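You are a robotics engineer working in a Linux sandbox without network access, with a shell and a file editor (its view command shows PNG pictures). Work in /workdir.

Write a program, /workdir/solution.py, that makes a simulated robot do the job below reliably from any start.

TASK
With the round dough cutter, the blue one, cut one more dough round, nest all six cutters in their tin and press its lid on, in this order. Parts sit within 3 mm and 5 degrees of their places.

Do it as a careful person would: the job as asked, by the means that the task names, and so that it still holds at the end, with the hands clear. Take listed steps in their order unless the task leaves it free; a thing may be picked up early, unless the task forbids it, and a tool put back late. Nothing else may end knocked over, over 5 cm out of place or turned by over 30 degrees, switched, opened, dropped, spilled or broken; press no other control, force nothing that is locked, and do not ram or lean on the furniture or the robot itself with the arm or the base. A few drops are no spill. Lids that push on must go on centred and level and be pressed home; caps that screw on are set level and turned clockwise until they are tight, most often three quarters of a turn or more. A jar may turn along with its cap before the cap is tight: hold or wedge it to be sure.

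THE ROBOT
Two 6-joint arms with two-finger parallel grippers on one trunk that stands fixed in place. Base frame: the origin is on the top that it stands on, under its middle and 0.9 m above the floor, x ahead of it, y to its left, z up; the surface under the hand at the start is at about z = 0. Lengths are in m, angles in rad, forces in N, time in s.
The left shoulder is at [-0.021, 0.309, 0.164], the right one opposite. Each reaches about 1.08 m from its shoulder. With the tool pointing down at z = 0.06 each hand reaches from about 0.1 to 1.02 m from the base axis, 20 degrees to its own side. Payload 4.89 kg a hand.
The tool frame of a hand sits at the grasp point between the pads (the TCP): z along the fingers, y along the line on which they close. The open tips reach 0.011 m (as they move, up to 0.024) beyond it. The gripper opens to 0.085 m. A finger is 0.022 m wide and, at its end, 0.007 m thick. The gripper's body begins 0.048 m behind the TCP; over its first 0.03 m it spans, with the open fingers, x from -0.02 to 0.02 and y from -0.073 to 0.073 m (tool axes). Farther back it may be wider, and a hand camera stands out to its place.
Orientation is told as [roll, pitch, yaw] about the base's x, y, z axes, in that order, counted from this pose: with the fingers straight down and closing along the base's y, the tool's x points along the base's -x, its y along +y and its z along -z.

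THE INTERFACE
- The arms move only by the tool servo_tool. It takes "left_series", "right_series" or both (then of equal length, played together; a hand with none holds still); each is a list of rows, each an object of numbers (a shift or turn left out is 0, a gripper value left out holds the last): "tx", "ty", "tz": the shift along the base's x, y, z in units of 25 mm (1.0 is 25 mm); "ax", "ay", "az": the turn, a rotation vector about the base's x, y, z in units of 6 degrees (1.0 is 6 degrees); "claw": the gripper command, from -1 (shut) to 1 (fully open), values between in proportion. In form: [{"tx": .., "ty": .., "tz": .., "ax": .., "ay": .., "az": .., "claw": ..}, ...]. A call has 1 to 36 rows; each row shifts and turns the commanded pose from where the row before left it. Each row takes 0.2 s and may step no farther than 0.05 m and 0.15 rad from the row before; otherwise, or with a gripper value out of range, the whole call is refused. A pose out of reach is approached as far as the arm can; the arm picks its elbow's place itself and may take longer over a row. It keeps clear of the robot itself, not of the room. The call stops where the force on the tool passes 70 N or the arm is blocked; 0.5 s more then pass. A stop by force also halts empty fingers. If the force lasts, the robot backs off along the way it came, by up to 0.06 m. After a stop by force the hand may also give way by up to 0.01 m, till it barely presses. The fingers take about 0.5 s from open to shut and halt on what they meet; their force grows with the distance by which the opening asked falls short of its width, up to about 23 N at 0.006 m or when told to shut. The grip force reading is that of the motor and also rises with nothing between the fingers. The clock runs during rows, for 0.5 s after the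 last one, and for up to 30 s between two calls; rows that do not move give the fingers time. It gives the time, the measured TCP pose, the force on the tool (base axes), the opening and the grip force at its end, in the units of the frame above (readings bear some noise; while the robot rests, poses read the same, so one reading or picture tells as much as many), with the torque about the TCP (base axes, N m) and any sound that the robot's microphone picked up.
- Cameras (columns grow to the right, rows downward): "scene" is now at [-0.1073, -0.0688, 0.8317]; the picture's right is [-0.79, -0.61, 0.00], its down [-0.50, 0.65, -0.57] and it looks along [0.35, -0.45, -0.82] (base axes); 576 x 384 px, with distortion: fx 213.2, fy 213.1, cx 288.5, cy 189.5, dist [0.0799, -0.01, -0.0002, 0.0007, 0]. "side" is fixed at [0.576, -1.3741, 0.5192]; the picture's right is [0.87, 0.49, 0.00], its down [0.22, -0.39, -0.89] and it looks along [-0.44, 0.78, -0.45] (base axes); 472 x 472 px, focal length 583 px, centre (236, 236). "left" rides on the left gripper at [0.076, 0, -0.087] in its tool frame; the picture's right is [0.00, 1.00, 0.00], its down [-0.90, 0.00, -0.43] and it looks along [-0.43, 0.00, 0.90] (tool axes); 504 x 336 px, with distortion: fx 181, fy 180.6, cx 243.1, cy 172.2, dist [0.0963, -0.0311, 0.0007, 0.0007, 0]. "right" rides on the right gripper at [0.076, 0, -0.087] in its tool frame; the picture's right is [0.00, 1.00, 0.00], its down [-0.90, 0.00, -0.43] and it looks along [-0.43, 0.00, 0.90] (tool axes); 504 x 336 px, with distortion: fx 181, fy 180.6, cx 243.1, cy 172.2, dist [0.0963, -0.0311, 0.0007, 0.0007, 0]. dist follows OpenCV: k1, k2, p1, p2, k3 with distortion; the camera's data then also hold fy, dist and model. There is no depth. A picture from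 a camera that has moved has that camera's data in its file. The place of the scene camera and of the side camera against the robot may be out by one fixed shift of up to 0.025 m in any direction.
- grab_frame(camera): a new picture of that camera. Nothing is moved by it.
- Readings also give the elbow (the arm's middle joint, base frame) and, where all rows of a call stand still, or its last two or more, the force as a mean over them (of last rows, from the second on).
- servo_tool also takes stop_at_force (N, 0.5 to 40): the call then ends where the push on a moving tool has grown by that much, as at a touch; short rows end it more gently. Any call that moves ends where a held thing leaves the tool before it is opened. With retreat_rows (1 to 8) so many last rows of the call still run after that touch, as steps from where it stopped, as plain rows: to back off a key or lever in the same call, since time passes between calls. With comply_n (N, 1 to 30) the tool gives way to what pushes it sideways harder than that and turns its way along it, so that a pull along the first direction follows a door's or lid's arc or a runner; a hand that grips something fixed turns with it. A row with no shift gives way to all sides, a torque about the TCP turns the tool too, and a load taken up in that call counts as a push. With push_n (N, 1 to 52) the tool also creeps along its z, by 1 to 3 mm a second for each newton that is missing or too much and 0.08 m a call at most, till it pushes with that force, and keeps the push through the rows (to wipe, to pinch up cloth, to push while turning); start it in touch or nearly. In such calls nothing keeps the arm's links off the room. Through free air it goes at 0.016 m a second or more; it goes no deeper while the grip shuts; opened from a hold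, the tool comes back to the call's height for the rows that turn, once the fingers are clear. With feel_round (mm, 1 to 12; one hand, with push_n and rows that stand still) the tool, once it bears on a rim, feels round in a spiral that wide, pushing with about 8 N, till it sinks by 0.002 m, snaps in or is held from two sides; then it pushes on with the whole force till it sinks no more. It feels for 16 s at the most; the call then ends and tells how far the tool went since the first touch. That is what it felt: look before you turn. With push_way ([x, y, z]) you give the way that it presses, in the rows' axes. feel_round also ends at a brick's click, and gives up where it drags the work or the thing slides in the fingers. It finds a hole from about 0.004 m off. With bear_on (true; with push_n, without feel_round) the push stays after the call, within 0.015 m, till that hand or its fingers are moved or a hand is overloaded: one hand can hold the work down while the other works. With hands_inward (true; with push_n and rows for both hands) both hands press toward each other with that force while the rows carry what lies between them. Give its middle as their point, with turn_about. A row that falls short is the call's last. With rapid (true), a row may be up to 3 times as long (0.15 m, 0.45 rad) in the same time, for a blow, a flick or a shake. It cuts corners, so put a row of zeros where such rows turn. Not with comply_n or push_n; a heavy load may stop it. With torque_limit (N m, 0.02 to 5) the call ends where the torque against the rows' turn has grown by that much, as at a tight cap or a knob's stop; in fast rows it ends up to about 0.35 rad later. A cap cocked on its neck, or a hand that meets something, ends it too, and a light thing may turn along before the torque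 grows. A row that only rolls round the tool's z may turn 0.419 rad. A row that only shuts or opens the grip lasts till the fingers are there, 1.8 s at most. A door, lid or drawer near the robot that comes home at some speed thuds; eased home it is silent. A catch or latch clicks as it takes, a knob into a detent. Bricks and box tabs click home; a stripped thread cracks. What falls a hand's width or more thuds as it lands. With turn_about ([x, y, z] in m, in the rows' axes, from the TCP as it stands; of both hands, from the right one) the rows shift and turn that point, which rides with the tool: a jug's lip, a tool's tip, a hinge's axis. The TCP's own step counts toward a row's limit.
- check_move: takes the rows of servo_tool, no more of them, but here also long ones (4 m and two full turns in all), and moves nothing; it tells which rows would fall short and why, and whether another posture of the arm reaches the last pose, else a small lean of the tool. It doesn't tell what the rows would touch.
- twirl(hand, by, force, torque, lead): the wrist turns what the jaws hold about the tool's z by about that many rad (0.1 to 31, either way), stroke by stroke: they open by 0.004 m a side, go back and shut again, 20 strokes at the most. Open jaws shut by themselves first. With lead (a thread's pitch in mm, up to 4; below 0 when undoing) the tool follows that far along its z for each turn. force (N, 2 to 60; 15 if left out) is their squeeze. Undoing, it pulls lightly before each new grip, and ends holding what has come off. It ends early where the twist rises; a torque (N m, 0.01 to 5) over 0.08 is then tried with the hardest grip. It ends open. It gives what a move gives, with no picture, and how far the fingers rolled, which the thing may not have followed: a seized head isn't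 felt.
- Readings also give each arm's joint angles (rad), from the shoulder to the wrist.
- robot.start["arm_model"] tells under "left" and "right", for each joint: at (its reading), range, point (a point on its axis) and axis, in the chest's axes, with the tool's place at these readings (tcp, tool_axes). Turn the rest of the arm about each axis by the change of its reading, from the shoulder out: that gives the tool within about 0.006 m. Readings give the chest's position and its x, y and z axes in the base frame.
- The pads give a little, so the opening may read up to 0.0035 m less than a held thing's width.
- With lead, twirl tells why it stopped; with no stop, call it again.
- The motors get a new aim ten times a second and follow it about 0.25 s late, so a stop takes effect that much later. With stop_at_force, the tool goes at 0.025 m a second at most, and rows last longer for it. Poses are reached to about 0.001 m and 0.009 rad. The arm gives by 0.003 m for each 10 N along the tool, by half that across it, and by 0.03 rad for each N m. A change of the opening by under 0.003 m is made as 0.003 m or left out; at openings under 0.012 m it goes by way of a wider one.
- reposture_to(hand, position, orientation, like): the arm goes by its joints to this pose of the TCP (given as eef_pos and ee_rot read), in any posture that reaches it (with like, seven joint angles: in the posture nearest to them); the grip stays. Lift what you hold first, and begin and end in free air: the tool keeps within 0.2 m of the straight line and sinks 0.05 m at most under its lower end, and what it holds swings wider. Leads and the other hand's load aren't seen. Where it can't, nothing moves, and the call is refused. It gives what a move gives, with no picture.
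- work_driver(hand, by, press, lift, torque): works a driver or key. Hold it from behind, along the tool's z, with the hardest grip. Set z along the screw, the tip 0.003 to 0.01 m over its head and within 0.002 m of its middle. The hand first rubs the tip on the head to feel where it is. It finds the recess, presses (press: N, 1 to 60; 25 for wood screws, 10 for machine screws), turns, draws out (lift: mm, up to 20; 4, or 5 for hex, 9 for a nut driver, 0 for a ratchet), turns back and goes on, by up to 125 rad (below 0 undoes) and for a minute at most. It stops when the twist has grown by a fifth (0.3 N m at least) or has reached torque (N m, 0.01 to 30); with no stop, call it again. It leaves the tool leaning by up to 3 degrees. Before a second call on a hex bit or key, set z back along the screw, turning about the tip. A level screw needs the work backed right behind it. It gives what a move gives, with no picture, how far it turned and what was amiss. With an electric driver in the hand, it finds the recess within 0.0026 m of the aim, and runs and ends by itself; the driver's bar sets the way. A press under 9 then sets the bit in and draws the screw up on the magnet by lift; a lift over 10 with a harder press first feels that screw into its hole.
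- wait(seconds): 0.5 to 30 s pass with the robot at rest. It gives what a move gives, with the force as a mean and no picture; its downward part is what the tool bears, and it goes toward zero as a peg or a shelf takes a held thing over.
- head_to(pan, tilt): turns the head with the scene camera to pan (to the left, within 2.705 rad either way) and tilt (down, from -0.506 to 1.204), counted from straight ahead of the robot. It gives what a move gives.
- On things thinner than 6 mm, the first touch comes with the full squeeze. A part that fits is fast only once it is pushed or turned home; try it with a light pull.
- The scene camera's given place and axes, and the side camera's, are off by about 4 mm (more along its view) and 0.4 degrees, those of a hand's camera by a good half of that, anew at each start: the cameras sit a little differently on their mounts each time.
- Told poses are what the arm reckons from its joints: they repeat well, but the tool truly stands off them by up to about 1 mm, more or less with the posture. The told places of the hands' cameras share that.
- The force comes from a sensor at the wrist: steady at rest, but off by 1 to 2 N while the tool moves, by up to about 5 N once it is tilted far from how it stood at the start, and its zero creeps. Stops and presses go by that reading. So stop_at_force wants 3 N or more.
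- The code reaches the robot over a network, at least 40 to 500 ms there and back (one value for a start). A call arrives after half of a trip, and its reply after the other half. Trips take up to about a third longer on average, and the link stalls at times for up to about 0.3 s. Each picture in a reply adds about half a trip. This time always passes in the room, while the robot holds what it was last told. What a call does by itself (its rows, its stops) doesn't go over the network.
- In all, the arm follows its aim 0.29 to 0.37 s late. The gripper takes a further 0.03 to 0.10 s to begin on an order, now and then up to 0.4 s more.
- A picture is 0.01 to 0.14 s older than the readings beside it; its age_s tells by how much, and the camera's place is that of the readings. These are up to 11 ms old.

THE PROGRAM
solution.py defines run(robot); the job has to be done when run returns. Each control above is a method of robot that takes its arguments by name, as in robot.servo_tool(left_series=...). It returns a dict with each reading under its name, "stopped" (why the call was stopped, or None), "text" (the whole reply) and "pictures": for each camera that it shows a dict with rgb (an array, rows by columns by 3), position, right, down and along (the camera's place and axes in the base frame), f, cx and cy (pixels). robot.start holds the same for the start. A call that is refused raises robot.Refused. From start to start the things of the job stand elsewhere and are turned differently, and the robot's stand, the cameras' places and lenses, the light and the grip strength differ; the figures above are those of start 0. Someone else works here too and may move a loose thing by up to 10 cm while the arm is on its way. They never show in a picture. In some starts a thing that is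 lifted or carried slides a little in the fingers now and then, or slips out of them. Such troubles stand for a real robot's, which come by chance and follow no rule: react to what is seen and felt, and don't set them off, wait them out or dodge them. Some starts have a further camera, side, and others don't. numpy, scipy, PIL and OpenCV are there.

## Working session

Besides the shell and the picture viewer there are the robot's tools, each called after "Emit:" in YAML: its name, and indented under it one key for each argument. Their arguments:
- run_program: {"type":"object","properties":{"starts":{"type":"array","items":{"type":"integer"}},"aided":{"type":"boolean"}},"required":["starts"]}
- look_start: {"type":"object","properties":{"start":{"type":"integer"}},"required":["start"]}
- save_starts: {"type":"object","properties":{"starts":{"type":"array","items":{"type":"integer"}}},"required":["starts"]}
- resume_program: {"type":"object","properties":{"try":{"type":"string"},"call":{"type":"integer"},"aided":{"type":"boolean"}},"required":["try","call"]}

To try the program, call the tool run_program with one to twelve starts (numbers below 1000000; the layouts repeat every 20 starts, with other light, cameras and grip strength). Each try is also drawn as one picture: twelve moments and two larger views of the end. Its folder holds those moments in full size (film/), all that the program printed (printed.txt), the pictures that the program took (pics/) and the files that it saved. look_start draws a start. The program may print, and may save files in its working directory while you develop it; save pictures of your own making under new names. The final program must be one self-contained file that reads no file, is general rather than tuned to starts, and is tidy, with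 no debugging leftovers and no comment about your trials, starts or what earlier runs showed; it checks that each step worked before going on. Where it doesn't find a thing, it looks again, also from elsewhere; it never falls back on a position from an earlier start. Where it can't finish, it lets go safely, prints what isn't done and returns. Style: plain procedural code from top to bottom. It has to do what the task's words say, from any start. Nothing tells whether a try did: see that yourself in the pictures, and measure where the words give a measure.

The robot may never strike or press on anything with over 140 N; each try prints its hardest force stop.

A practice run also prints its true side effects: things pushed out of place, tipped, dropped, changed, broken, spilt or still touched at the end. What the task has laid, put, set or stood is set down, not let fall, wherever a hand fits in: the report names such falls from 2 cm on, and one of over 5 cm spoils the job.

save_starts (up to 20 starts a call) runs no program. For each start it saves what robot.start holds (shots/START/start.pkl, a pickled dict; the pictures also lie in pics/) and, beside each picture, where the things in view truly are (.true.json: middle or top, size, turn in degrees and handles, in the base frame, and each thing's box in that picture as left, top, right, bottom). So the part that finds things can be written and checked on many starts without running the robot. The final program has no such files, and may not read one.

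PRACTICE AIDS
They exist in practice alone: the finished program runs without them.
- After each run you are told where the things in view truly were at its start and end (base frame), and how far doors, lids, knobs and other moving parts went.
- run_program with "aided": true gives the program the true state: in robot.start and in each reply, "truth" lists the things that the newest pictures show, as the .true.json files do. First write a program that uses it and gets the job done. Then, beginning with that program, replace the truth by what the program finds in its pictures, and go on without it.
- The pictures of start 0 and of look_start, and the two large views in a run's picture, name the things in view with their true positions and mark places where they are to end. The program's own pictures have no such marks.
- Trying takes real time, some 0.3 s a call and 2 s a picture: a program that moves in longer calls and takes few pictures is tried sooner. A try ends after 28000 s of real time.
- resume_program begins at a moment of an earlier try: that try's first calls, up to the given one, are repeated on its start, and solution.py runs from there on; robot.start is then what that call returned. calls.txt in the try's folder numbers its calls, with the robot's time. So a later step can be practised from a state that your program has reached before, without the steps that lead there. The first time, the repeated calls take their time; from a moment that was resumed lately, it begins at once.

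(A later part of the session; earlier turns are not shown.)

Emit:
run_program:
  starts: [1,2,4,13,18,25]
  aided: true

```text
start 1: the program ran to its end; ended at 128 s after 116 calls; force stops 0; side effects: none; picture: runs/014_start1/film.png
truly, at the start (base frame, m): round dough cutter middle [0.301, -0.232, 0.025], turned -94.0 degrees; dough sheet middle [0.389, -0.266, 0.004]; cutter tin middle [0.182, -0.681, 0.022], turned -94.0 degrees; giant dough cutter middle [0.025, -0.779, 0.017], turned 158.0 degrees; wide dough cutter middle [0.162, -0.815, 0.017], turned -90.0 degrees; large dough cutter middle [0.277, -0.885, 0.017], turned -29.0 degrees; small dough cutter middle [0.298, -0.722, 0.017], turned -145.0 degrees; tiny dough cutter middle [0.348, -0.653, 0.017], turned 91.0 degrees; cutter tin lid middle [0.055, -0.974, 0.019], turned 114.0 degrees; serving plate middle [0.45, -0.83, 0.01], turned -90.0 degrees; mug middle [0.51, -0.985, 0.048], turned -150.0 degrees; silicone baking mat middle [0.45, -0.25, 0.0], its own corners [[0.199, 0.1, 0.0], [0.198, -0.6, 0.0], [0.701, -0.6, 0.0], [0.702, 0.1, 0.0]], 99% lying open; kitchen scale middle [0.32, -1.07, 0.009], turned -90.0 degrees; oil dish middle [0.79, 0.04, 0.023], turned -90.0 degrees; measuring jug middle [0.64, -0.815, 0.073], turned -120.0 degrees; kitchen scale tare button middle [0.234, -1.125, 0.019], slid to -0.0 (shut 0.0, open 0.002)
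truly, at the end (base frame, m): round dough cutter middle [0.301, -0.232, 0.025], turned -94.0 degrees; dough sheet middle [0.389, -0.266, 0.004]; cutter tin middle [0.182, -0.683, 0.022], turned -94.0 degrees; giant dough cutter middle [0.181, -0.683, 0.021], turned -170.0 degrees; wide dough cutter middle [0.181, -0.683, 0.021], turned -80.0 degrees; large dough cutter middle [0.181, -0.685, 0.021], turned -28.0 degrees; small dough cutter middle [0.182, -0.683, 0.021], turned -158.0 degrees; tiny dough cutter middle [0.182, -0.684, 0.021], turned 65.0 degrees; cutter tin lid middle [0.182, -0.683, 0.053], turned 140.0 degrees; serving plate middle [0.45, -0.83, 0.01], turned -90.0 degrees; silicone baking mat middle [0.45, -0.25, 0.0], its own corners [[0.199, 0.1, 0.0], [0.198, -0.6, 0.0], [0.701, -0.6, 0.0], [0.702, 0.1, 0.0]], 99% lying open; kitchen scale middle [0.32, -1.07, 0.009], turned -90.0 degrees; oil dish middle [0.79, 0.04, 0.023], turned -90.0 degrees; dough round middle [0.284, -0.364, 0.005]; rolling pin middle [0.43, 0.19, 0.028], turned 2.0 degrees; dough scrap middle [0.252, -0.345, 0.004]
truly, parts that move: kitchen scale tare button slides from 0 (shut) to 2 (open) mm: -0 at the start, -0 to -0 on the way, -0 at the end
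0.182 -0.681  0.022]
   tiny h0 rel [ 1.5 -0.6  7.2] tilt 0 w 0.0325 F [0.2, 0.2, -0.2]
   tiny h1 rel [ 1.5 -0.9  6.9] tilt 0 w 0.0325 F [1.6, -0.3, 0.6]
   tiny h2 rel [0.9 0.  7.3] tilt 0 w 0.0325 F [0.0, 0.0, 0.5]
RESULT tiny {'giant': [0.0, 0.0], 'wide': [-1.0, 1.0], 'tiny': [0.0, -1.0]} 0 [ 0.182 -0.681  0.022]
   small h0 rel [ 0.5 -0.2  6. ] tilt 0 w 0.0464 F [0.0, -0.9, -0.9]
   small h1 rel [ 0.1 -0.2  6.5] tilt 0 w 0.0464 F [0.4, 0.0, 0.5]
   small h2 rel [-0.3 -0.4  6.5] tilt 0 w 0.0464 F [0.5, 0.8, 1.7]
RESULT small {'giant': [0.0, 0.0], 'wide': [-1.0, 1.0], 'tiny': [0.0, -1.0], 'small': [0.0, 0.0]} 0 [ 0.182 -0.681  0.022]
   large h0 rel [-0.  -1.  -5.2] tilt 0 w 0.0739 F [0.0, -0.3, -0.4]
   large h1 rel [ 0.8 -0.3 -4.5] tilt 1 w 0.0739 F [0.3, -1.2, 0.3]
   large h2 rel [ 1.  -0.2 -5.1] tilt 1 w 0.0739 F [0.1, 0.3, -0.1]
RESULT large {'giant': [0.0, 0.0], 'wide': [-1.0, 1.0], 'tiny': [0.0, -1.0], 'small': [0.0, 0.0], 'large': [0.0, -2.0]} 0 [ 0.182 -0.681  0.022]
{'name': 'cutter tin lid', 'centre': [0.182, -0.681, 0.068], 'size': [0.131, 0.131, 0.038], 'yaw': 140.0, 'tilt': 0, 'foot_top_z': [0.049, 0.088]}
 t 113.2 p [0.1817, -0.681, 0.0752] r [-0.003, -0.009, -1.134] F [1.5, -1.0, -0.9] w 0.0276 stopped in row 1 (right hand): the force on the tool changed by as much as was asked; the commanded pose now lies on the row's line, as far along as the tool got
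      >> heard: snap
 t 115.5 p [0.1817, -0.6814, 0.0752] r [-0.003, -0.009, -1.132] F [1.1, 2.8, 15.1] w 0.0276 
 t 117.9 p [0.1816, -0.6817, 0.0749] r [-0.003, -0.012, -1.133] F [0.2, 1.7, 25.7] w 0.0276 
 t 120.2 p [0.1817, -0.6821, 0.0745] r [-0.005, -0.014, -1.134] F [0.5, 3.9, 33.5] w 0.0276 
 t 122.5 p [0.1819, -0.6828, 0.0698] r [-0.003, -0.014, -1.134] F [1.8, 4.8, 44.5] w 0.0276 
{'name': 'cutter tin lid', 'centre': [0.182, -0.683, 0.053], 'size': [0.131, 0.131, 0.038], 'yaw': 140.0, 'tilt': 0, 'foot_top_z': [0.034, 0.072]}
grip t 125.4 p [0.1819, -0.6832, 0.0699] r [-0.003, -0.014, -1.134] F [1.3, -0.2, -0.2] w 0.05 
 t 126.5 p [0.1814, -0.6782, 0.1085] r [-0.002, 0.003, -1.134] F [-0.3, -0.4, 0.5] w 0.05 
 t 127.6 p [0.2042, -0.727, 0.1093] r [0.002, 0.269, -1.133] F [0.4, 0.3, 0.5] w 0.0851 
{'name': 'cutter tin lid', 'centre': [0.182, -0.683, 0.053], 'size': [0.131, 0.131, 0.038], 'yaw': 140.0, 'tilt': 0, 'foot_top_z': [0.034, 0.072]} {'name': 'cutter tin', 'centre': [0.182, -0.683, 0.022], 'size': [0.123, 0.123, 0.043], 'yaw': -94.0, 'tilt': 0, 'foot_top_z': [0.0, 0.043]}

start 2: the program ran to its end; ended at 126 s after 114 calls; force stops 0; side effects: none; picture: runs/014_start2/film.png
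truly, at the start (base frame, m): round dough cutter middle [0.218, -0.413, 0.018], turned -105.0 degrees; dough sheet middle [0.389, -0.166, 0.004]; cutter tin middle [0.183, -0.588, 0.022], turned -92.0 degrees; giant dough cutter middle [0.012, -0.66, 0.017], turned 120.0 degrees; wide dough cutter middle [0.162, -0.715, 0.017], turned -90.0 degrees; large dough cutter middle [0.269, -0.775, 0.017], turned -21.0 degrees; small dough cutter middle [0.307, -0.64, 0.017], turned -106.0 degrees; tiny dough cutter middle [0.352, -0.55, 0.017], turned 74.0 degrees; cutter tin lid middle [0.056, -0.883, 0.019], turned -126.0 degrees; silicone baking mat middle [0.45, -0.15, 0.0], its own corners [[0.199, 0.2, 0.0], [0.199, -0.5, 0.0], [0.702, -0.5, 0.0], [0.702, 0.2, 0.0]], 99% lying open; kitchen scale tare button middle [0.234, -1.025, 0.019], slid to -0.0 (shut 0.0, open 0.002); kitchen scale middle [0.32, -0.97, 0.009], turned -90.0 degrees; dough round middle [0.274, -0.204, 0.006]; dough round middle [0.284, -0.264, 0.005]; dough scrap middle [0.252, -0.245, 0.004]; mug middle [0.51, -0.885, 0.048], turned -150.0 degrees
truly, at the end (base frame, m): round dough cutter middle [0.218, -0.413, 0.018], turned -105.0 degrees; dough sheet middle [0.389, -0.166, 0.004]; cutter tin middle [0.184, -0.589, 0.022], turned -92.0 degrees; giant dough cutter middle [0.184, -0.589, 0.021], turned 168.0 degrees; wide dough cutter middle [0.185, -0.59, 0.021], turned -73.0 degrees; large dough cutter middle [0.185, -0.59, 0.021], turned -16.0 degrees; small dough cutter middle [0.184, -0.589, 0.021], turned -119.0 degrees; tiny dough cutter middle [0.183, -0.589, 0.021], turned 45.0 degrees; cutter tin lid middle [0.184, -0.589, 0.053], turned -89.0 degrees; silicone baking mat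 middle [0.45, -0.15, 0.0], its own corners [[0.199, 0.2, 0.0], [0.199, -0.5, 0.0], [0.702, -0.5, 0.0], [0.702, 0.2, 0.0]], 99% lying open; serving plate middle [0.45, -0.73, 0.01], turned -90.0 degrees; dough round middle [0.274, -0.204, 0.006]; kitchen scale middle [0.32, -0.97, 0.009], turned -90.0 degrees; dough round middle [0.284, -0.264, 0.005]; dough scrap middle [0.252, -0.245, 0.004]; mug middle [0.51, -0.885, 0.048], turned -150.0 degrees
truly, parts that move: kitchen scale tare button slides from 0 (shut) to 2 (open) mm: -0 at the start, -0 to -0 on the way, -0 at the end
1.0], 'wide': [0.0, -2.0]} 0 [ 0.184 -0.588  0.022]
   tiny h0 rel [0.4 0.3 7.2] tilt 0 w 0.032 F [0.5, 0.1, 0.3]
   tiny h1 rel [-0.1  0.4  6.8] tilt 0 w 0.032 F [0.0, -0.5, 0.4]
   tiny h2 rel [-0.   0.5  6.6] tilt 0 w 0.032 F [0.2, -0.1, 0.4]
RESULT tiny {'giant': [0.0, -1.0], 'wide': [0.0, -2.0], 'tiny': [0.0, 0.0]} 0 [ 0.184 -0.588  0.022]
   small h0 rel [0.8 0.2 7.3] tilt 1 w 0.0465 F [0.9, -0.3, 0.5]
   small h1 rel [0.5 0.6 6.5] tilt 1 w 0.0465 F [0.7, 0.0, 0.3]
   small h2 rel [0.4 0.3 6.4] tilt 1 w 0.0465 F [-0.2, 0.5, 0.2]
RESULT small {'giant': [0.0, -1.0], 'wide': [1.0, -1.0], 'tiny': [0.0, 0.0], 'small': [0.0, 0.0]} 0 [ 0.184 -0.588  0.022]
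   large h0 rel [ 0.5  0.  -5.3] tilt 0 w 0.074 F [0.1, -0.2, 0.0]
   large h1 rel [ 0.6  0.1 -5.1] tilt 0 w 0.074 F [-0.3, 0.5, 0.3]
   large h2 rel [ 1.  -0.1 -5.5] tilt 0 w 0.074 F [0.4, 0.0, 0.4]
RESULT large {'giant': [0.0, -1.0], 'wide': [1.0, -1.0], 'tiny': [0.0, 0.0], 'small': [0.0, 0.0], 'large': [1.0, -1.0]} 0 [ 0.184 -0.588  0.022]
{'name': 'cutter tin lid', 'centre': [0.184, -0.588, 0.069], 'size': [0.131, 0.131, 0.038], 'yaw': -89.0, 'tilt': 1, 'foot_top_z': [0.049, 0.088]}
 t 111.9 p [0.1866, -0.5919, 0.076] r [-0.007, 0.183, -0.937] F [0.0, -0.8, 1.5] w 0.028 stopped in row 1 (right hand): the force on the tool changed by as much as was asked; the commanded pose now lies on the row's line, as far along as the tool got
 t 114.2 p [0.1866, -0.5918, 0.0758] r [-0.007, 0.183, -0.937] F [-0.1, -0.4, 14.6] w 0.028 
 t 116.6 p [0.186, -0.5921, 0.0742] r [-0.008, 0.182, -0.937] F [1.1, 0.8, 23.4] w 0.028 
 t 119.0 p [0.186, -0.5919, 0.0708] r [-0.007, 0.18, -0.938] F [1.6, 3.7, 35.9] w 0.0275 
      >> heard: snap
 t 121.3 p [0.1858, -0.592, 0.0705] r [-0.007, 0.174, -0.937] F [1.4, 2.6, 44.9] w 0.0275 
{'name': 'cutter tin lid', 'centre': [0.184, -0.589, 0.053], 'size': [0.131, 0.131, 0.038], 'yaw': -89.0, 'tilt': 0, 'foot_top_z': [0.034, 0.072]}
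grip t 123.6 p [0.1858, -0.5919, 0.0707] r [-0.007, 0.171, -0.935] F [0.3, -0.1, 0.6] w 0.05 
 t 124.8 p [0.1856, -0.588, 0.1078] r [0.002, 0.187, -0.934] F [0.5, 0.2, 0.4] w 0.05 
 t 126.0 p [0.2141, -0.6292, 0.1104] r [-0.002, 0.267, -0.935] F [0.4, -0.1, 0.8] w 0.0848 
{'name': 'cutter tin lid', 'centre': [0.184, -0.589, 0.053], 'size': [0.131, 0.131, 0.038], 'yaw': -89.0, 'tilt': 0, 'foot_top_z': [0.034, 0.072]} {'name': 'cutter tin', 'centre': [0.184, -0.589, 0.022], 'size': [0.123, 0.123, 0.043], 'yaw': -92.0, 'tilt': 0, 'foot_top_z': [0.0, 0.043]}

start 4: the program ran to its end; ended at 144 s after 131 calls; force stops 0; side effects: mug was pushed out of place; picture: runs/014_start4/film.png
truly, at the start (base frame, m): round dough cutter middle [0.216, -0.194, 0.018], turned 94.0 degrees; dough sheet middle [0.389, -0.266, 0.004]; cutter tin middle [0.185, -0.669, 0.022], turned -91.0 degrees; giant dough cutter middle [-0.029, -0.695, 0.017], turned 175.0 degrees; wide dough cutter middle [0.162, -0.815, 0.017], turned -90.0 degrees; large dough cutter middle [0.275, -0.875, 0.017], turned -33.0 degrees; small dough cutter middle [0.3, -0.771, 0.017], turned -51.0 degrees; tiny dough cutter middle [0.335, -0.691, 0.017], turned 141.0 degrees; cutter tin lid middle [0.011, -0.942, 0.019], turned 80.0 degrees; artificial mandarin plant middle [0.568, -0.518, 0.119], turned -40.0 degrees; dough round middle [0.284, -0.364, 0.005]; silicone baking mat middle [0.45, -0.25, 0.0], its own corners [[0.199, 0.1, 0.0], [0.198, -0.6, 0.0], [0.701, -0.6, 0.0], [0.702, 0.1, 0.0]], 99% lying open; dough scrap middle [0.252, -0.345, 0.004]; dough round middle [0.274, -0.304, 0.006]; rolling pin middle [0.43, 0.19, 0.028], turned 2.0 degrees
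truly, at the end (base frame, m): round dough cutter middle [0.496, -1.009, 0.021], turned -38.0 degrees; dough sheet middle [0.389, -0.266, 0.004]; cutter tin middle [0.487, -1.025, 0.022], turned -73.0 degrees; giant dough cutter middle [0.486, -1.023, 0.021], turned -118.0 degrees; wide dough cutter middle [0.487, -1.021, 0.022], turned -60.0 degrees; large dough cutter middle [0.55, -0.944, 0.017], turned 33.0 degrees; small dough cutter middle [0.497, -1.007, 0.021], turned -58.0 degrees; tiny dough cutter middle [0.499, -1.006, 0.021], turned 120.0 degrees; cutter tin lid middle [0.487, -1.025, 0.053], turned 121.0 degrees; sponge middle [0.514, -1.13, 0.016]; kettle switch middle [0.634, -1.022, 0.038], turned to -0.0 degrees (shut 0.0, open 14.0); mug middle [0.614, -0.981, 0.048], turned -143.0 degrees; kettle middle [0.731, -1.045, 0.114], turned -117.0 degrees; kitchen scale middle [0.323, -1.116, 0.009], turned -107.0 degrees; kettle lid middle [0.744, -1.021, 0.215], turned to -0.0 degrees (shut 0.0, open 82.0); kettle base middle [0.748, -1.017, 0.012], turned -120.0 degrees
truly, parts that move: kitchen scale tare button slides from 0 (shut) to 2 (open) mm: -0 at the start, -0 to -0 on the way, -0 at the end; kettle switch turns from 0 (shut) to 14 (open) degrees: -0 at the start, -0 to -0 on the way, -0 at the end; pan cupboard door turns from 0 (shut) to 108 (open) degrees: 0 at the start, 0 to 0 on the way, 0 at the end; kettle lid turns from 0 (shut) to 82 (open) degrees: -0 at the start, -0 to -0 on the way, -0 at the end
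all h0 rel [ 0.1 -0.9  7.4] tilt 1 w 0.0461 F [0.6, 0.1, -0.3]
   small h1 rel [-0.5 -0.8  7.7] tilt 1 w 0.0461 F [0.4, -0.3, -0.1]
   small h2 rel [-0.  -0.8  7.3] tilt 0 w 0.0461 F [0.8, -0.3, 0.4]
RESULT small {'giant': [0.0, -3.0], 'wide': [0.0, -2.0], 'tiny': [-1.0, 0.0], 'small': [-1.0, 1.0]} 0 [ 0.185 -0.669  0.022]
   round h0 rel [ 0.8 -0.9 -2.1] tilt 0 w 0.056 F [0.6, -0.8, -0.6]
   round h1 rel [ 0.3 -0.5 -2.2] tilt 0 w 0.056 F [0.8, 0.0, -0.3]
   round h2 rel [ 0.5 -0.7 -3. ] tilt 0 w 0.056 F [0.3, -0.2, -0.3]
RESULT round {'giant': [1.0, -3.0], 'wide': [4.0, -8.0], 'tiny': [-1.0, 1.0], 'small': [-1.0, 2.0], 'round': [3.0, -7.0]} 15 [ 0.202 -0.703  0.022]
MOVED large [ 0.106 -0.072  0.   ]
MOVED large [ 0.113 -0.028  0.   ]
MOVED large [0.069 0.046 0.   ]
   large h0 rel [  2.7 -20.4 -54.6] tilt 0 w 0.0 F [0.4, -0.2, 0.0]
LOST large {'name': 'large dough cutter', 'centre': [0.55, -0.944, 0.017], 'size': [0.079, 0.079, 0.034], 'yaw': 33.0, 'tilt': 0, 'foot_top_z': [0.0, 0.034]}
{'name': 'cutter tin lid', 'centre': [0.486, -1.024, 0.067], 'size': [0.131, 0.131, 0.038], 'yaw': 121.0, 'tilt': 0, 'foot_top_z': [0.048, 0.086]}
 t 130.5 p [0.4868, -1.0233, 0.0772] r [0.002, -0.002, -0.948] F [0.5, 0.0, 0.8] w 0.0275 stopped in row 1 (right hand): the force on the tool changed by as much as was asked; the commanded pose now lies on the row's line, as far along as the tool got
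 t 132.8 p [0.4873, -1.0237, 0.0769] r [0.002, -0.003, -0.948] F [-1.4, 3.5, 14.0] w 0.0275 
 t 135.1 p [0.4874, -1.0235, 0.0729] r [0.002, -0.007, -0.948] F [-0.7, 4.1, 21.6] w 0.0275 
      >> heard: snap
 t 137.4 p [0.4878, -1.0239, 0.0704] r [0.0, -0.007, -0.948] F [-1.6, 5.9, 34.0] w 0.0275 
 t 139.7 p [0.488, -1.0244, 0.0702] r [0.0, -0.01, -0.948] F [-1.7, 7.1, 45.2] w 0.0275 
{'name': 'cutter tin lid', 'centre': [0.487, -1.025, 0.053], 'size': [0.131, 0.131, 0.038], 'yaw': 121.0, 'tilt': 0, 'foot_top_z': [0.034, 0.072]}
grip t 141.9 p [0.4881, -1.0244, 0.0704] r [0.0, -0.01, -0.948] F [0.1, -0.1, 0.3] w 0.0499 
 t 143.0 p [0.4862, -1.0215, 0.1004] r [-0.002, 0.005, -0.956] F [0.7, 0.1, -0.7] w 0.0499 
 t 144.1 p [0.5167, -1.0641, 0.1102] r [0.0, 0.267, -0.956] F [2.1, -0.2, -0.4] w 0.0851 
{'name': 'cutter tin lid', 'centre': [0.487, -1.025, 0.053], 'size': [0.131, 0.131, 0.038], 'yaw': 121.0, 'tilt': 0, 'foot_top_z': [0.034, 0.072]} {'name': 'cutter tin', 'centre': [0.487, -1.025, 0.022], 'size': [0.123, 0.123, 0.043], 'yaw': -73.0, 'tilt': 0, 'foot_top_z': [0.0, 0.043]}

start 13: the program ran to its end; ended at 127 s after 119 calls; force stops 0; side effects: none; picture: runs/014_start13/film.png
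truly, at the start (base frame, m): round dough cutter middle [0.302, -0.132, 0.025], turned -83.0 degrees; dough sheet middle [0.389, -0.166, 0.004]; cutter tin middle [0.189, -0.589, 0.022], turned -92.0 degrees; giant dough cutter middle [0.016, -0.633, 0.017], turned 125.0 degrees; wide dough cutter middle [0.162, -0.715, 0.017], turned -90.0 degrees; large dough cutter middle [0.277, -0.749, 0.017], turned -20.0 degrees; small dough cutter middle [0.353, -0.586, 0.017], turned 76.0 degrees; tiny dough cutter middle [0.163, -0.858, 0.017], turned -52.0 degrees; cutter tin lid middle [0.007, -0.914, 0.019], turned 177.0 degrees; kitchen scale middle [0.32, -0.97, 0.009], turned -90.0 degrees; mug middle [0.51, -0.885, 0.048], turned -150.0 degrees; kitchen scale tare button middle [0.234, -1.025, 0.019], slid to -0.0 (shut 0.0, open 0.002); serving plate middle [0.45, -0.73, 0.01], turned -90.0 degrees; sponge middle [0.515, -1.02, 0.016]; silicone baking mat middle [0.45, -0.15, 0.0], its own corners [[0.199, 0.2, 0.0], [0.198, -0.5, 0.0], [0.701, -0.5, 0.0], [0.702, 0.2, 0.0]], 99% lying open; kettle switch middle [0.606, -0.932, 0.038], turned to -0.0 degrees (shut 0.0, open 14.0)
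truly, at the end (base frame, m): round dough cutter middle [0.302, -0.132, 0.025], turned -83.0 degrees; dough sheet middle [0.389, -0.166, 0.004]; cutter tin middle [0.189, -0.589, 0.022], turned -92.0 degrees; giant dough cutter middle [0.189, -0.589, 0.021], turned 173.0 degrees; wide dough cutter middle [0.188, -0.588, 0.021], turned -72.0 degrees; large dough cutter middle [0.19, -0.589, 0.021], turned -16.0 degrees; small dough cutter middle [0.19, -0.589, 0.021], turned 53.0 degrees; tiny dough cutter middle [0.19, -0.589, 0.021], turned -27.0 degrees; cutter tin lid middle [0.189, -0.589, 0.053], turned -140.0 degrees; serving plate middle [0.45, -0.73, 0.01], turned -90.0 degrees; silicone baking mat middle [0.45, -0.15, 0.0], its own corners [[0.199, 0.2, 0.0], [0.198, -0.5, 0.0], [0.701, -0.5, 0.0], [0.702, 0.2, 0.0]], 99% lying open; dough round middle [0.274, -0.204, 0.006]; kitchen scale middle [0.32, -0.97, 0.009], turned -90.0 degrees; dough round middle [0.284, -0.264, 0.005]; dough scrap middle [0.252, -0.245, 0.004]; mug middle [0.51, -0.885, 0.048], turned -150.0 degrees
truly, parts that move: kitchen scale tare button slides from 0 (shut) to 2 (open) mm: -0 at the start, -0 to -0 on the way, -0 at the end; kettle switch turns from 0 (shut) to 14 (open) degrees: -0 at the start, -0 to -0 on the way, -0 at the end; pan cupboard door turns from 0 (shut) to 108 (open) degrees: 0 at the start, 0 to 0 on the way, 0 at the end
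wide': [0.0, 2.0]} 0 [ 0.189 -0.589  0.022]
   tiny h0 rel [1.  0.4 6.4] tilt 0 w 0.0323 F [0.4, -0.5, -0.7]
   tiny h1 rel [1.1 0.6 6.1] tilt 1 w 0.0323 F [0.8, -0.7, 0.1]
   tiny h2 rel [1.  0.5 6.2] tilt 0 w 0.0323 F [0.7, -0.2, 2.1]
RESULT tiny {'giant': [0.0, 1.0], 'wide': [0.0, 2.0], 'tiny': [1.0, 0.0]} 0 [ 0.189 -0.589  0.022]
   small h0 rel [0.1 0.7 6.2] tilt 1 w 0.0464 F [0.6, -0.9, -0.2]
   small h1 rel [1.1 0.6 7. ] tilt 0 w 0.0464 F [0.8, -0.1, -0.1]
   small h2 rel [1.1 0.4 6.8] tilt 0 w 0.0464 F [0.8, 0.4, 3.1]
RESULT small {'giant': [0.0, 1.0], 'wide': [0.0, 2.0], 'tiny': [1.0, 0.0], 'small': [1.0, 0.0]} 0 [ 0.189 -0.589  0.022]
   large h0 rel [-0.7  0.3 -5.5] tilt 0 w 0.0741 F [0.1, -0.4, 0.2]
   large h1 rel [-0.1  0.2 -5. ] tilt 0 w 0.0741 F [0.5, -1.3, 0.0]
   large h2 rel [ 0.1  0.2 -5.4] tilt 0 w 0.0741 F [0.7, -1.0, 0.2]
RESULT large {'giant': [0.0, 1.0], 'wide': [0.0, 2.0], 'tiny': [1.0, 0.0], 'small': [1.0, 0.0], 'large': [1.0, 0.0]} 0 [ 0.189 -0.589  0.022]
{'name': 'cutter tin lid', 'centre': [0.189, -0.588, 0.068], 'size': [0.131, 0.131, 0.038], 'yaw': -140.0, 'tilt': 0, 'foot_top_z': [0.049, 0.088]}
 t 113.3 p [0.1914, -0.5922, 0.0761] r [-0.002, 0.164, -0.915] F [0.7, -1.0, 1.5] w 0.0277 stopped in row 1 (right hand): the force on the tool changed by as much as was asked; the commanded pose now lies on the row's line, as far along as the tool got
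 t 115.5 p [0.1911, -0.5925, 0.0758] r [-0.002, 0.162, -0.915] F [0.4, -0.8, 14.6] w 0.0277 
 t 117.8 p [0.1912, -0.5926, 0.0749] r [-0.002, 0.164, -0.915] F [-0.6, 1.1, 24.6] w 0.0277 
      >> heard: snap
 t 120.0 p [0.1913, -0.5925, 0.0717] r [-0.003, 0.157, -0.916] F [4.0, 0.2, 32.2] w 0.0277 
 t 122.3 p [0.1911, -0.5927, 0.0715] r [-0.005, 0.155, -0.918] F [2.8, 3.4, 44.3] w 0.0277 
{'name': 'cutter tin lid', 'centre': [0.189, -0.589, 0.053], 'size': [0.131, 0.131, 0.038], 'yaw': -140.0, 'tilt': 0, 'foot_top_z': [0.034, 0.072]}
grip t 125.0 p [0.1911, -0.5929, 0.0716] r [-0.005, 0.154, -0.918] F [0.5, -0.6, 0.5] w 0.0498 
 t 126.1 p [0.19, -0.5885, 0.1077] r [0.0, 0.162, -0.916] F [0.6, -0.4, 0.0] w 0.0498 
 t 127.1 p [0.2199, -0.6296, 0.11] r [-0.004, 0.27, -0.921] F [0.2, -1.0, 0.6] w 0.0851 
{'name': 'cutter tin lid', 'centre': [0.189, -0.589, 0.053], 'size': [0.131, 0.131, 0.038], 'yaw': -140.0, 'tilt': 0, 'foot_top_z': [0.034, 0.072]} {'name': 'cutter tin', 'centre': [0.189, -0.589, 0.022], 'size': [0.123, 0.123, 0.043], 'yaw': -92.0, 'tilt': 0, 'foot_top_z': [0.0, 0.043]}

start 18: the program ran to its end; ended at 181 s after 141 calls; force stops 0; side effects: mug was pushed out of place; picture: runs/014_start18/film.png
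truly, at the start (base frame, m): round dough cutter middle [0.216, -0.239, 0.018], turned 2.0 degrees; dough sheet middle [0.389, -0.266, 0.004]; cutter tin middle [0.188, -0.675, 0.022], turned -90.0 degrees; giant dough cutter middle [0.001, -0.66, 0.017], turned -75.0 degrees; wide dough cutter middle [0.162, -0.815, 0.017], turned -90.0 degrees; large dough cutter middle [0.275, -0.886, 0.017], turned -32.0 degrees; small dough cutter middle [0.256, -0.769, 0.017], turned -63.0 degrees; tiny dough cutter middle [0.337, -0.642, 0.017], turned 127.0 degrees; cutter tin lid middle [0.022, -0.93, 0.019], turned -102.0 degrees; serving plate middle [0.45, -0.83, 0.01], turned -90.0 degrees; mug middle [0.51, -0.985, 0.048], turned -150.0 degrees; kitchen scale middle [0.32, -1.07, 0.009], turned -90.0 degrees; kitchen scale tare button middle [0.234, -1.125, 0.019], slid to -0.0 (shut 0.0, open 0.002); kettle switch middle [0.606, -1.032, 0.038], turned to -0.0 degrees (shut 0.0, open 14.0); measuring jug middle [0.64, -0.815, 0.073], turned -120.0 degrees; sponge middle [0.515, -1.12, 0.016]
truly, at the end (base frame, m): round dough cutter middle [0.561, -0.905, 0.022], turned -96.0 degrees; dough sheet middle [0.389, -0.266, 0.004]; cutter tin middle [0.56, -0.905, 0.022], turned -66.0 degrees; giant dough cutter middle [0.562, -0.903, 0.021], turned -14.0 degrees; wide dough cutter middle [0.56, -0.904, 0.021], turned -59.0 degrees; large dough cutter middle [0.591, -0.807, 0.017], turned 65.0 degrees; small dough cutter middle [0.563, -0.902, 0.021], turned -48.0 degrees; tiny dough cutter middle [0.564, -0.903, 0.021], turned 121.0 degrees; cutter tin lid middle [0.56, -0.905, 0.053], turned -52.0 degrees; mug middle [0.654, -0.901, 0.048], turned 126.0 degrees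; kettle switch middle [0.627, -1.012, 0.038], turned to -0.0 degrees (shut 0.0, open 14.0); kettle middle [0.721, -1.043, 0.114], turned -122.0 degrees; measuring jug middle [0.675, -0.784, 0.073], turned -95.0 degrees; kettle lid middle [0.736, -1.02, 0.215], turned to -0.0 degrees (shut 0.0, open 82.0); kettle base middle [0.741, -1.018, 0.012], turned -124.0 degrees; sponge middle [0.515, -1.12, 0.016]
truly, parts that move: kitchen scale tare button slides from 0 (shut) to 2 (open) mm: -0 at the start, -0 to -0 on the way, -0 at the end; kettle switch turns from 0 (shut) to 14 (open) degrees: -0 at the start, -0 to -0 on the way, -0 at the end; kettle lid turns from 0 (shut) to 82 (open) degrees: -0 at the start, -0 to -0 on the way, -0 at the end; pan cupboard door turns from 0 (shut) to 108 (open) degrees: 0 at the start, 0 to 0 on the way, 0 at the end
mall h2 rel [0.6 0.2 6.8] tilt 0 w 0.0465 F [0.0, 0.0, 0.5]
RESULT small {'giant': [-1.0, 0.0], 'wide': [0.0, -1.0], 'tiny': [0.0, 1.0], 'small': [0.0, 0.0]} 0 [ 0.188 -0.675  0.022]
   round h0 rel [ 0.1 -0.1 -2.2] tilt 0 w 0.0564 F [-0.4, -0.5, 0.0]
   round h1 rel [ 0.3  0.  -3.3] tilt 1 w 0.0564 F [0.3, -0.2, 0.4]
   round h2 rel [ 0.2  0.1 -2.6] tilt 0 w 0.0564 F [-0.4, -0.2, 0.1]
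RESULT round {'giant': [3.0, -5.0], 'wide': [7.0, -11.0], 'tiny': [1.0, -3.0], 'small': [0.0, -1.0], 'round': [7.0, -10.0]} 14 [ 0.205 -0.705  0.041]
MOVED large [ 0.109 -0.063  0.   ]
MOVED large [ 0.112 -0.005  0.   ]
MOVED large [0.065 0.056 0.   ]
   large h0 rel [-28.2  91.9 -49. ] tilt 0 w 0.0561 F [-0.5, -0.4, -0.4]
   large h1 rel [-48.3 190.4 -54. ] tilt 0 w 0.0561 F [-0.2, 0.2, 0.5]
   large h2 rel [-32.8  94.8 -22.3] tilt 0 w 0.0561 F [-0.4, 0.0, 0.3]
RESULT large {'giant': [2.0, 2.0], 'wide': [0.0, 1.0], 'tiny': [4.0, 2.0], 'small': [3.0, 3.0], 'round': [1.0, 0.0]} 0 [ 0.561 -0.903  0.022]
{'name': 'cutter tin lid', 'centre': [0.56, -0.903, 0.067], 'size': [0.131, 0.131, 0.038], 'yaw': -53.0, 'tilt': 2, 'foot_top_z': [0.045, 0.088]}
 t 165.5 p [0.5606, -0.9044, 0.0786] r [0.0, -0.007, -0.775] F [-0.4, -0.1, 0.0] w 0.0277 stopped in row 1 (right hand): the force on the tool changed by as much as was asked; the commanded pose now lies on the row's line, as far along as the tool got
 t 168.0 p [0.5605, -0.9053, 0.0774] r [-0.002, -0.009, -0.773] F [-3.3, 3.6, 15.7] w 0.0277 
 t 170.7 p [0.5609, -0.906, 0.0748] r [-0.002, -0.014, -0.773] F [-3.2, 3.5, 23.0] w 0.0277 
 t 173.2 p [0.5618, -0.9063, 0.0696] r [-0.002, -0.012, -0.773] F [-5.2, 6.0, 34.0] w 0.0277 
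      >> heard: snap
 t 175.7 p [0.5619, -0.9067, 0.0694] r [-0.002, -0.012, -0.773] F [-6.5, 7.7, 43.7] w 0.0277 
{'name': 'cutter tin lid', 'centre': [0.56, -0.905, 0.053], 'size': [0.131, 0.131, 0.038], 'yaw': -52.0, 'tilt': 0, 'foot_top_z': [0.034, 0.072]}
grip t 178.4 p [0.5619, -0.9071, 0.0695] r [-0.002, -0.012, -0.771] F [0.2, 0.0, 0.7] w 0.0502 
 t 179.7 p [0.5592, -0.9025, 0.1018] r [0.002, 0.004, -0.771] F [-0.5, -0.1, -0.5] w 0.0502 
 t 180.9 p [0.5969, -0.939, 0.109] r [0.002, 0.26, -0.771] F [0.1, 0.4, 0.3] w 0.0851 
{'name': 'cutter tin lid', 'centre': [0.56, -0.905, 0.053], 'size': [0.131, 0.131, 0.038], 'yaw': -52.0, 'tilt': 0, 'foot_top_z': [0.034, 0.072]} {'name': 'cutter tin', 'centre': [0.56, -0.905, 0.022], 'size': [0.123, 0.123, 0.043], 'yaw': -66.0, 'tilt': 0, 'foot_top_z': [0.0, 0.043]}

start 25: the program ran to its end; ended at 130 s after 116 calls; force stops 0; side effects: none; picture: runs/014_start25/film.png
truly, at the start (base frame, m): round dough cutter middle [0.309, -0.228, 0.025], turned -88.0 degrees; dough sheet middle [0.389, -0.266, 0.004]; cutter tin middle [0.188, -0.675, 0.022], turned -90.0 degrees; giant dough cutter middle [0.023, -0.631, 0.017], turned 42.0 degrees; wide dough cutter middle [0.162, -0.815, 0.017], turned -90.0 degrees; large dough cutter middle [0.281, -0.879, 0.017], turned -28.0 degrees; small dough cutter middle [0.296, -0.767, 0.017], turned -60.0 degrees; tiny dough cutter middle [0.307, -0.691, 0.017], turned -80.0 degrees; cutter tin lid middle [0.079, -0.982, 0.019], turned 176.0 degrees; serving plate middle [0.45, -0.83, 0.01], turned -90.0 degrees; mug middle [0.51, -0.985, 0.048], turned -150.0 degrees; kitchen scale middle [0.32, -1.07, 0.009], turned -90.0 degrees; rolling pin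 middle [0.43, 0.19, 0.028], turned 2.0 degrees; silicone baking mat middle [0.45, -0.25, 0.0], its own corners [[0.199, 0.1, 0.0], [0.198, -0.6, 0.0], [0.701, -0.6, 0.0], [0.702, 0.1, 0.0]], 99% lying open; kitchen scale tare button middle [0.234, -1.125, 0.019], slid to -0.0 (shut 0.0, open 0.002); measuring jug middle [0.64, -0.815, 0.073], turned -120.0 degrees
truly, at the end (base frame, m): round dough cutter middle [0.309, -0.228, 0.025], turned -88.0 degrees; dough sheet middle [0.389, -0.266, 0.004]; cutter tin middle [0.189, -0.678, 0.022], turned -90.0 degrees; giant dough cutter middle [0.19, -0.677, 0.021], turned 77.0 degrees; wide dough cutter middle [0.188, -0.678, 0.021], turned -76.0 degrees; large dough cutter middle [0.189, -0.678, 0.021], turned -26.0 degrees; small dough cutter middle [0.197, -0.677, 0.021], turned -70.0 degrees; tiny dough cutter middle [0.198, -0.677, 0.021], turned -99.0 degrees; cutter tin lid middle [0.082, -0.983, 0.019], turned 172.0 degrees; serving plate middle [0.45, -0.83, 0.01], turned -90.0 degrees; rolling pin middle [0.43, 0.19, 0.028], turned 2.0 degrees; silicone baking mat middle [0.45, -0.25, 0.0], its own corners [[0.199, 0.1, 0.0], [0.198, -0.6, 0.0], [0.701, -0.6, 0.0], [0.702, 0.1, 0.0]], 99% lying open; kitchen scale middle [0.32, -1.07, 0.009], turned -90.0 degrees; dough round middle [0.284, -0.364, 0.005]; dough scrap middle [0.252, -0.345, 0.004]; mug middle [0.51, -0.985, 0.048], turned -150.0 degrees
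truly, parts that move: kitchen scale tare button slides from 0 (shut) to 2 (open) mm: -0 at the start, -0 to -0 on the way, -0 at the end
de {'giant': [1.0, 1.0], 'wide': [1.0, 1.0]} 0 [ 0.188 -0.676  0.022]
   tiny h0 rel [-0.6  0.5  6.9] tilt 0 w 0.0323 F [0.9, 0.5, -0.6]
   tiny h1 rel [-0.6  0.7  7.1] tilt 1 w 0.0323 F [1.2, 0.6, -0.4]
   tiny h2 rel [-1.  0.  7.] tilt 0 w 0.0323 F [0.6, 0.1, -0.6]
RESULT tiny {'giant': [1.0, 1.0], 'wide': [1.0, 1.0], 'tiny': [0.0, 1.0]} 0 [ 0.188 -0.676  0.022]
   small h0 rel [-0.1  0.6 10.4] tilt 0 w 0.046 F [0.5, -0.3, -0.3]
   small h1 rel [0.4 0.2 9.6] tilt 0 w 0.046 F [0.3, -0.1, -0.4]
   small h2 rel [-0.2  0.2  9.4] tilt 0 w 0.046 F [0.6, 0.2, -0.4]
RESULT small {'giant': [1.0, 1.0], 'wide': [0.0, 0.0], 'tiny': [0.0, 1.0], 'small': [0.0, -1.0]} 0 [ 0.188 -0.676  0.022]
   large h0 rel [-0.9  0.6 -4.1] tilt 1 w 0.0739 F [0.4, -0.1, -1.0]
   large h1 rel [-0.3  0.7 -4.6] tilt 0 w 0.0739 F [0.6, 0.2, -1.2]
   large h2 rel [ 0.   0.8 -5. ] tilt 0 w 0.0739 F [0.5, 0.5, -0.1]
RESULT large {'giant': [1.0, 1.0], 'wide': [0.0, 0.0], 'tiny': [0.0, 1.0], 'small': [0.0, -1.0], 'large': [1.0, 0.0]} 0 [ 0.188 -0.676  0.022]
 t 109.6 p [0.0805, -0.9799, 0.0902] r [0.0, 0.002, -1.532] F [0.9, 0.4, -0.5] w 0.0 stopped in row 1 (right hand): the held thing left the tool; the commanded pose is now the measured one
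{'name': 'cutter tin lid', 'centre': [0.082, -0.983, 0.019], 'size': [0.131, 0.131, 0.038], 'yaw': 172.0, 'tilt': 0, 'foot_top_z': [0.0, 0.038]}
 t 114.4 p [0.1882, -0.6759, 0.0643] r [-0.002, 0.002, -1.11] F [0.4, 0.2, 0.1] w 0.0 
 t 116.8 p [0.1881, -0.6761, 0.0582] r [0.003, 0.0, -1.11] F [-1.5, 1.5, 9.7] w 0.0 
 t 119.2 p [0.1883, -0.6768, 0.0559] r [0.0, 0.0, -1.105] F [-0.4, 3.7, 22.3] w 0.0 
 t 121.5 p [0.1884, -0.6772, 0.0559] r [0.0, 0.0, -1.103] F [-0.4, 6.7, 34.3] w 0.0 
 t 123.9 p [0.1883, -0.6778, 0.0559] r [0.0, 0.0, -1.103] F [1.4, 7.1, 45.2] w 0.0 
{'name': 'cutter tin lid', 'centre': [0.082, -0.983, 0.019], 'size': [0.131, 0.131, 0.038], 'yaw': 172.0, 'tilt': 0, 'foot_top_z': [0.0, 0.038]}
grip t 126.7 p [0.1882, -0.6787, 0.0572] r [0.002, 0.0, -1.103] F [0.1, 0.6, 3.5] w 0.0512 
 t 128.0 p [0.1881, -0.6732, 0.107] r [0.0, -0.002, -1.112] F [0.7, 0.3, -0.6] w 0.0504 
 t 129.4 p [0.2109, -0.722, 0.1095] r [0.002, 0.265, -1.103] F [0.7, -0.9, -0.2] w 0.0853 
{'name': 'cutter tin lid', 'centre': [0.082, -0.983, 0.019], 'size': [0.131, 0.131, 0.038], 'yaw': 172.0, 'tilt': 0, 'foot_top_z': [0.0, 0.038]} {'name': 'cutter tin', 'centre': [0.189, -0.678, 0.022], 'size': [0.123, 0.123, 0.043], 'yaw': -90.0, 'tilt': 0, 'foot_top_z': [0.0, 0.043]}
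```

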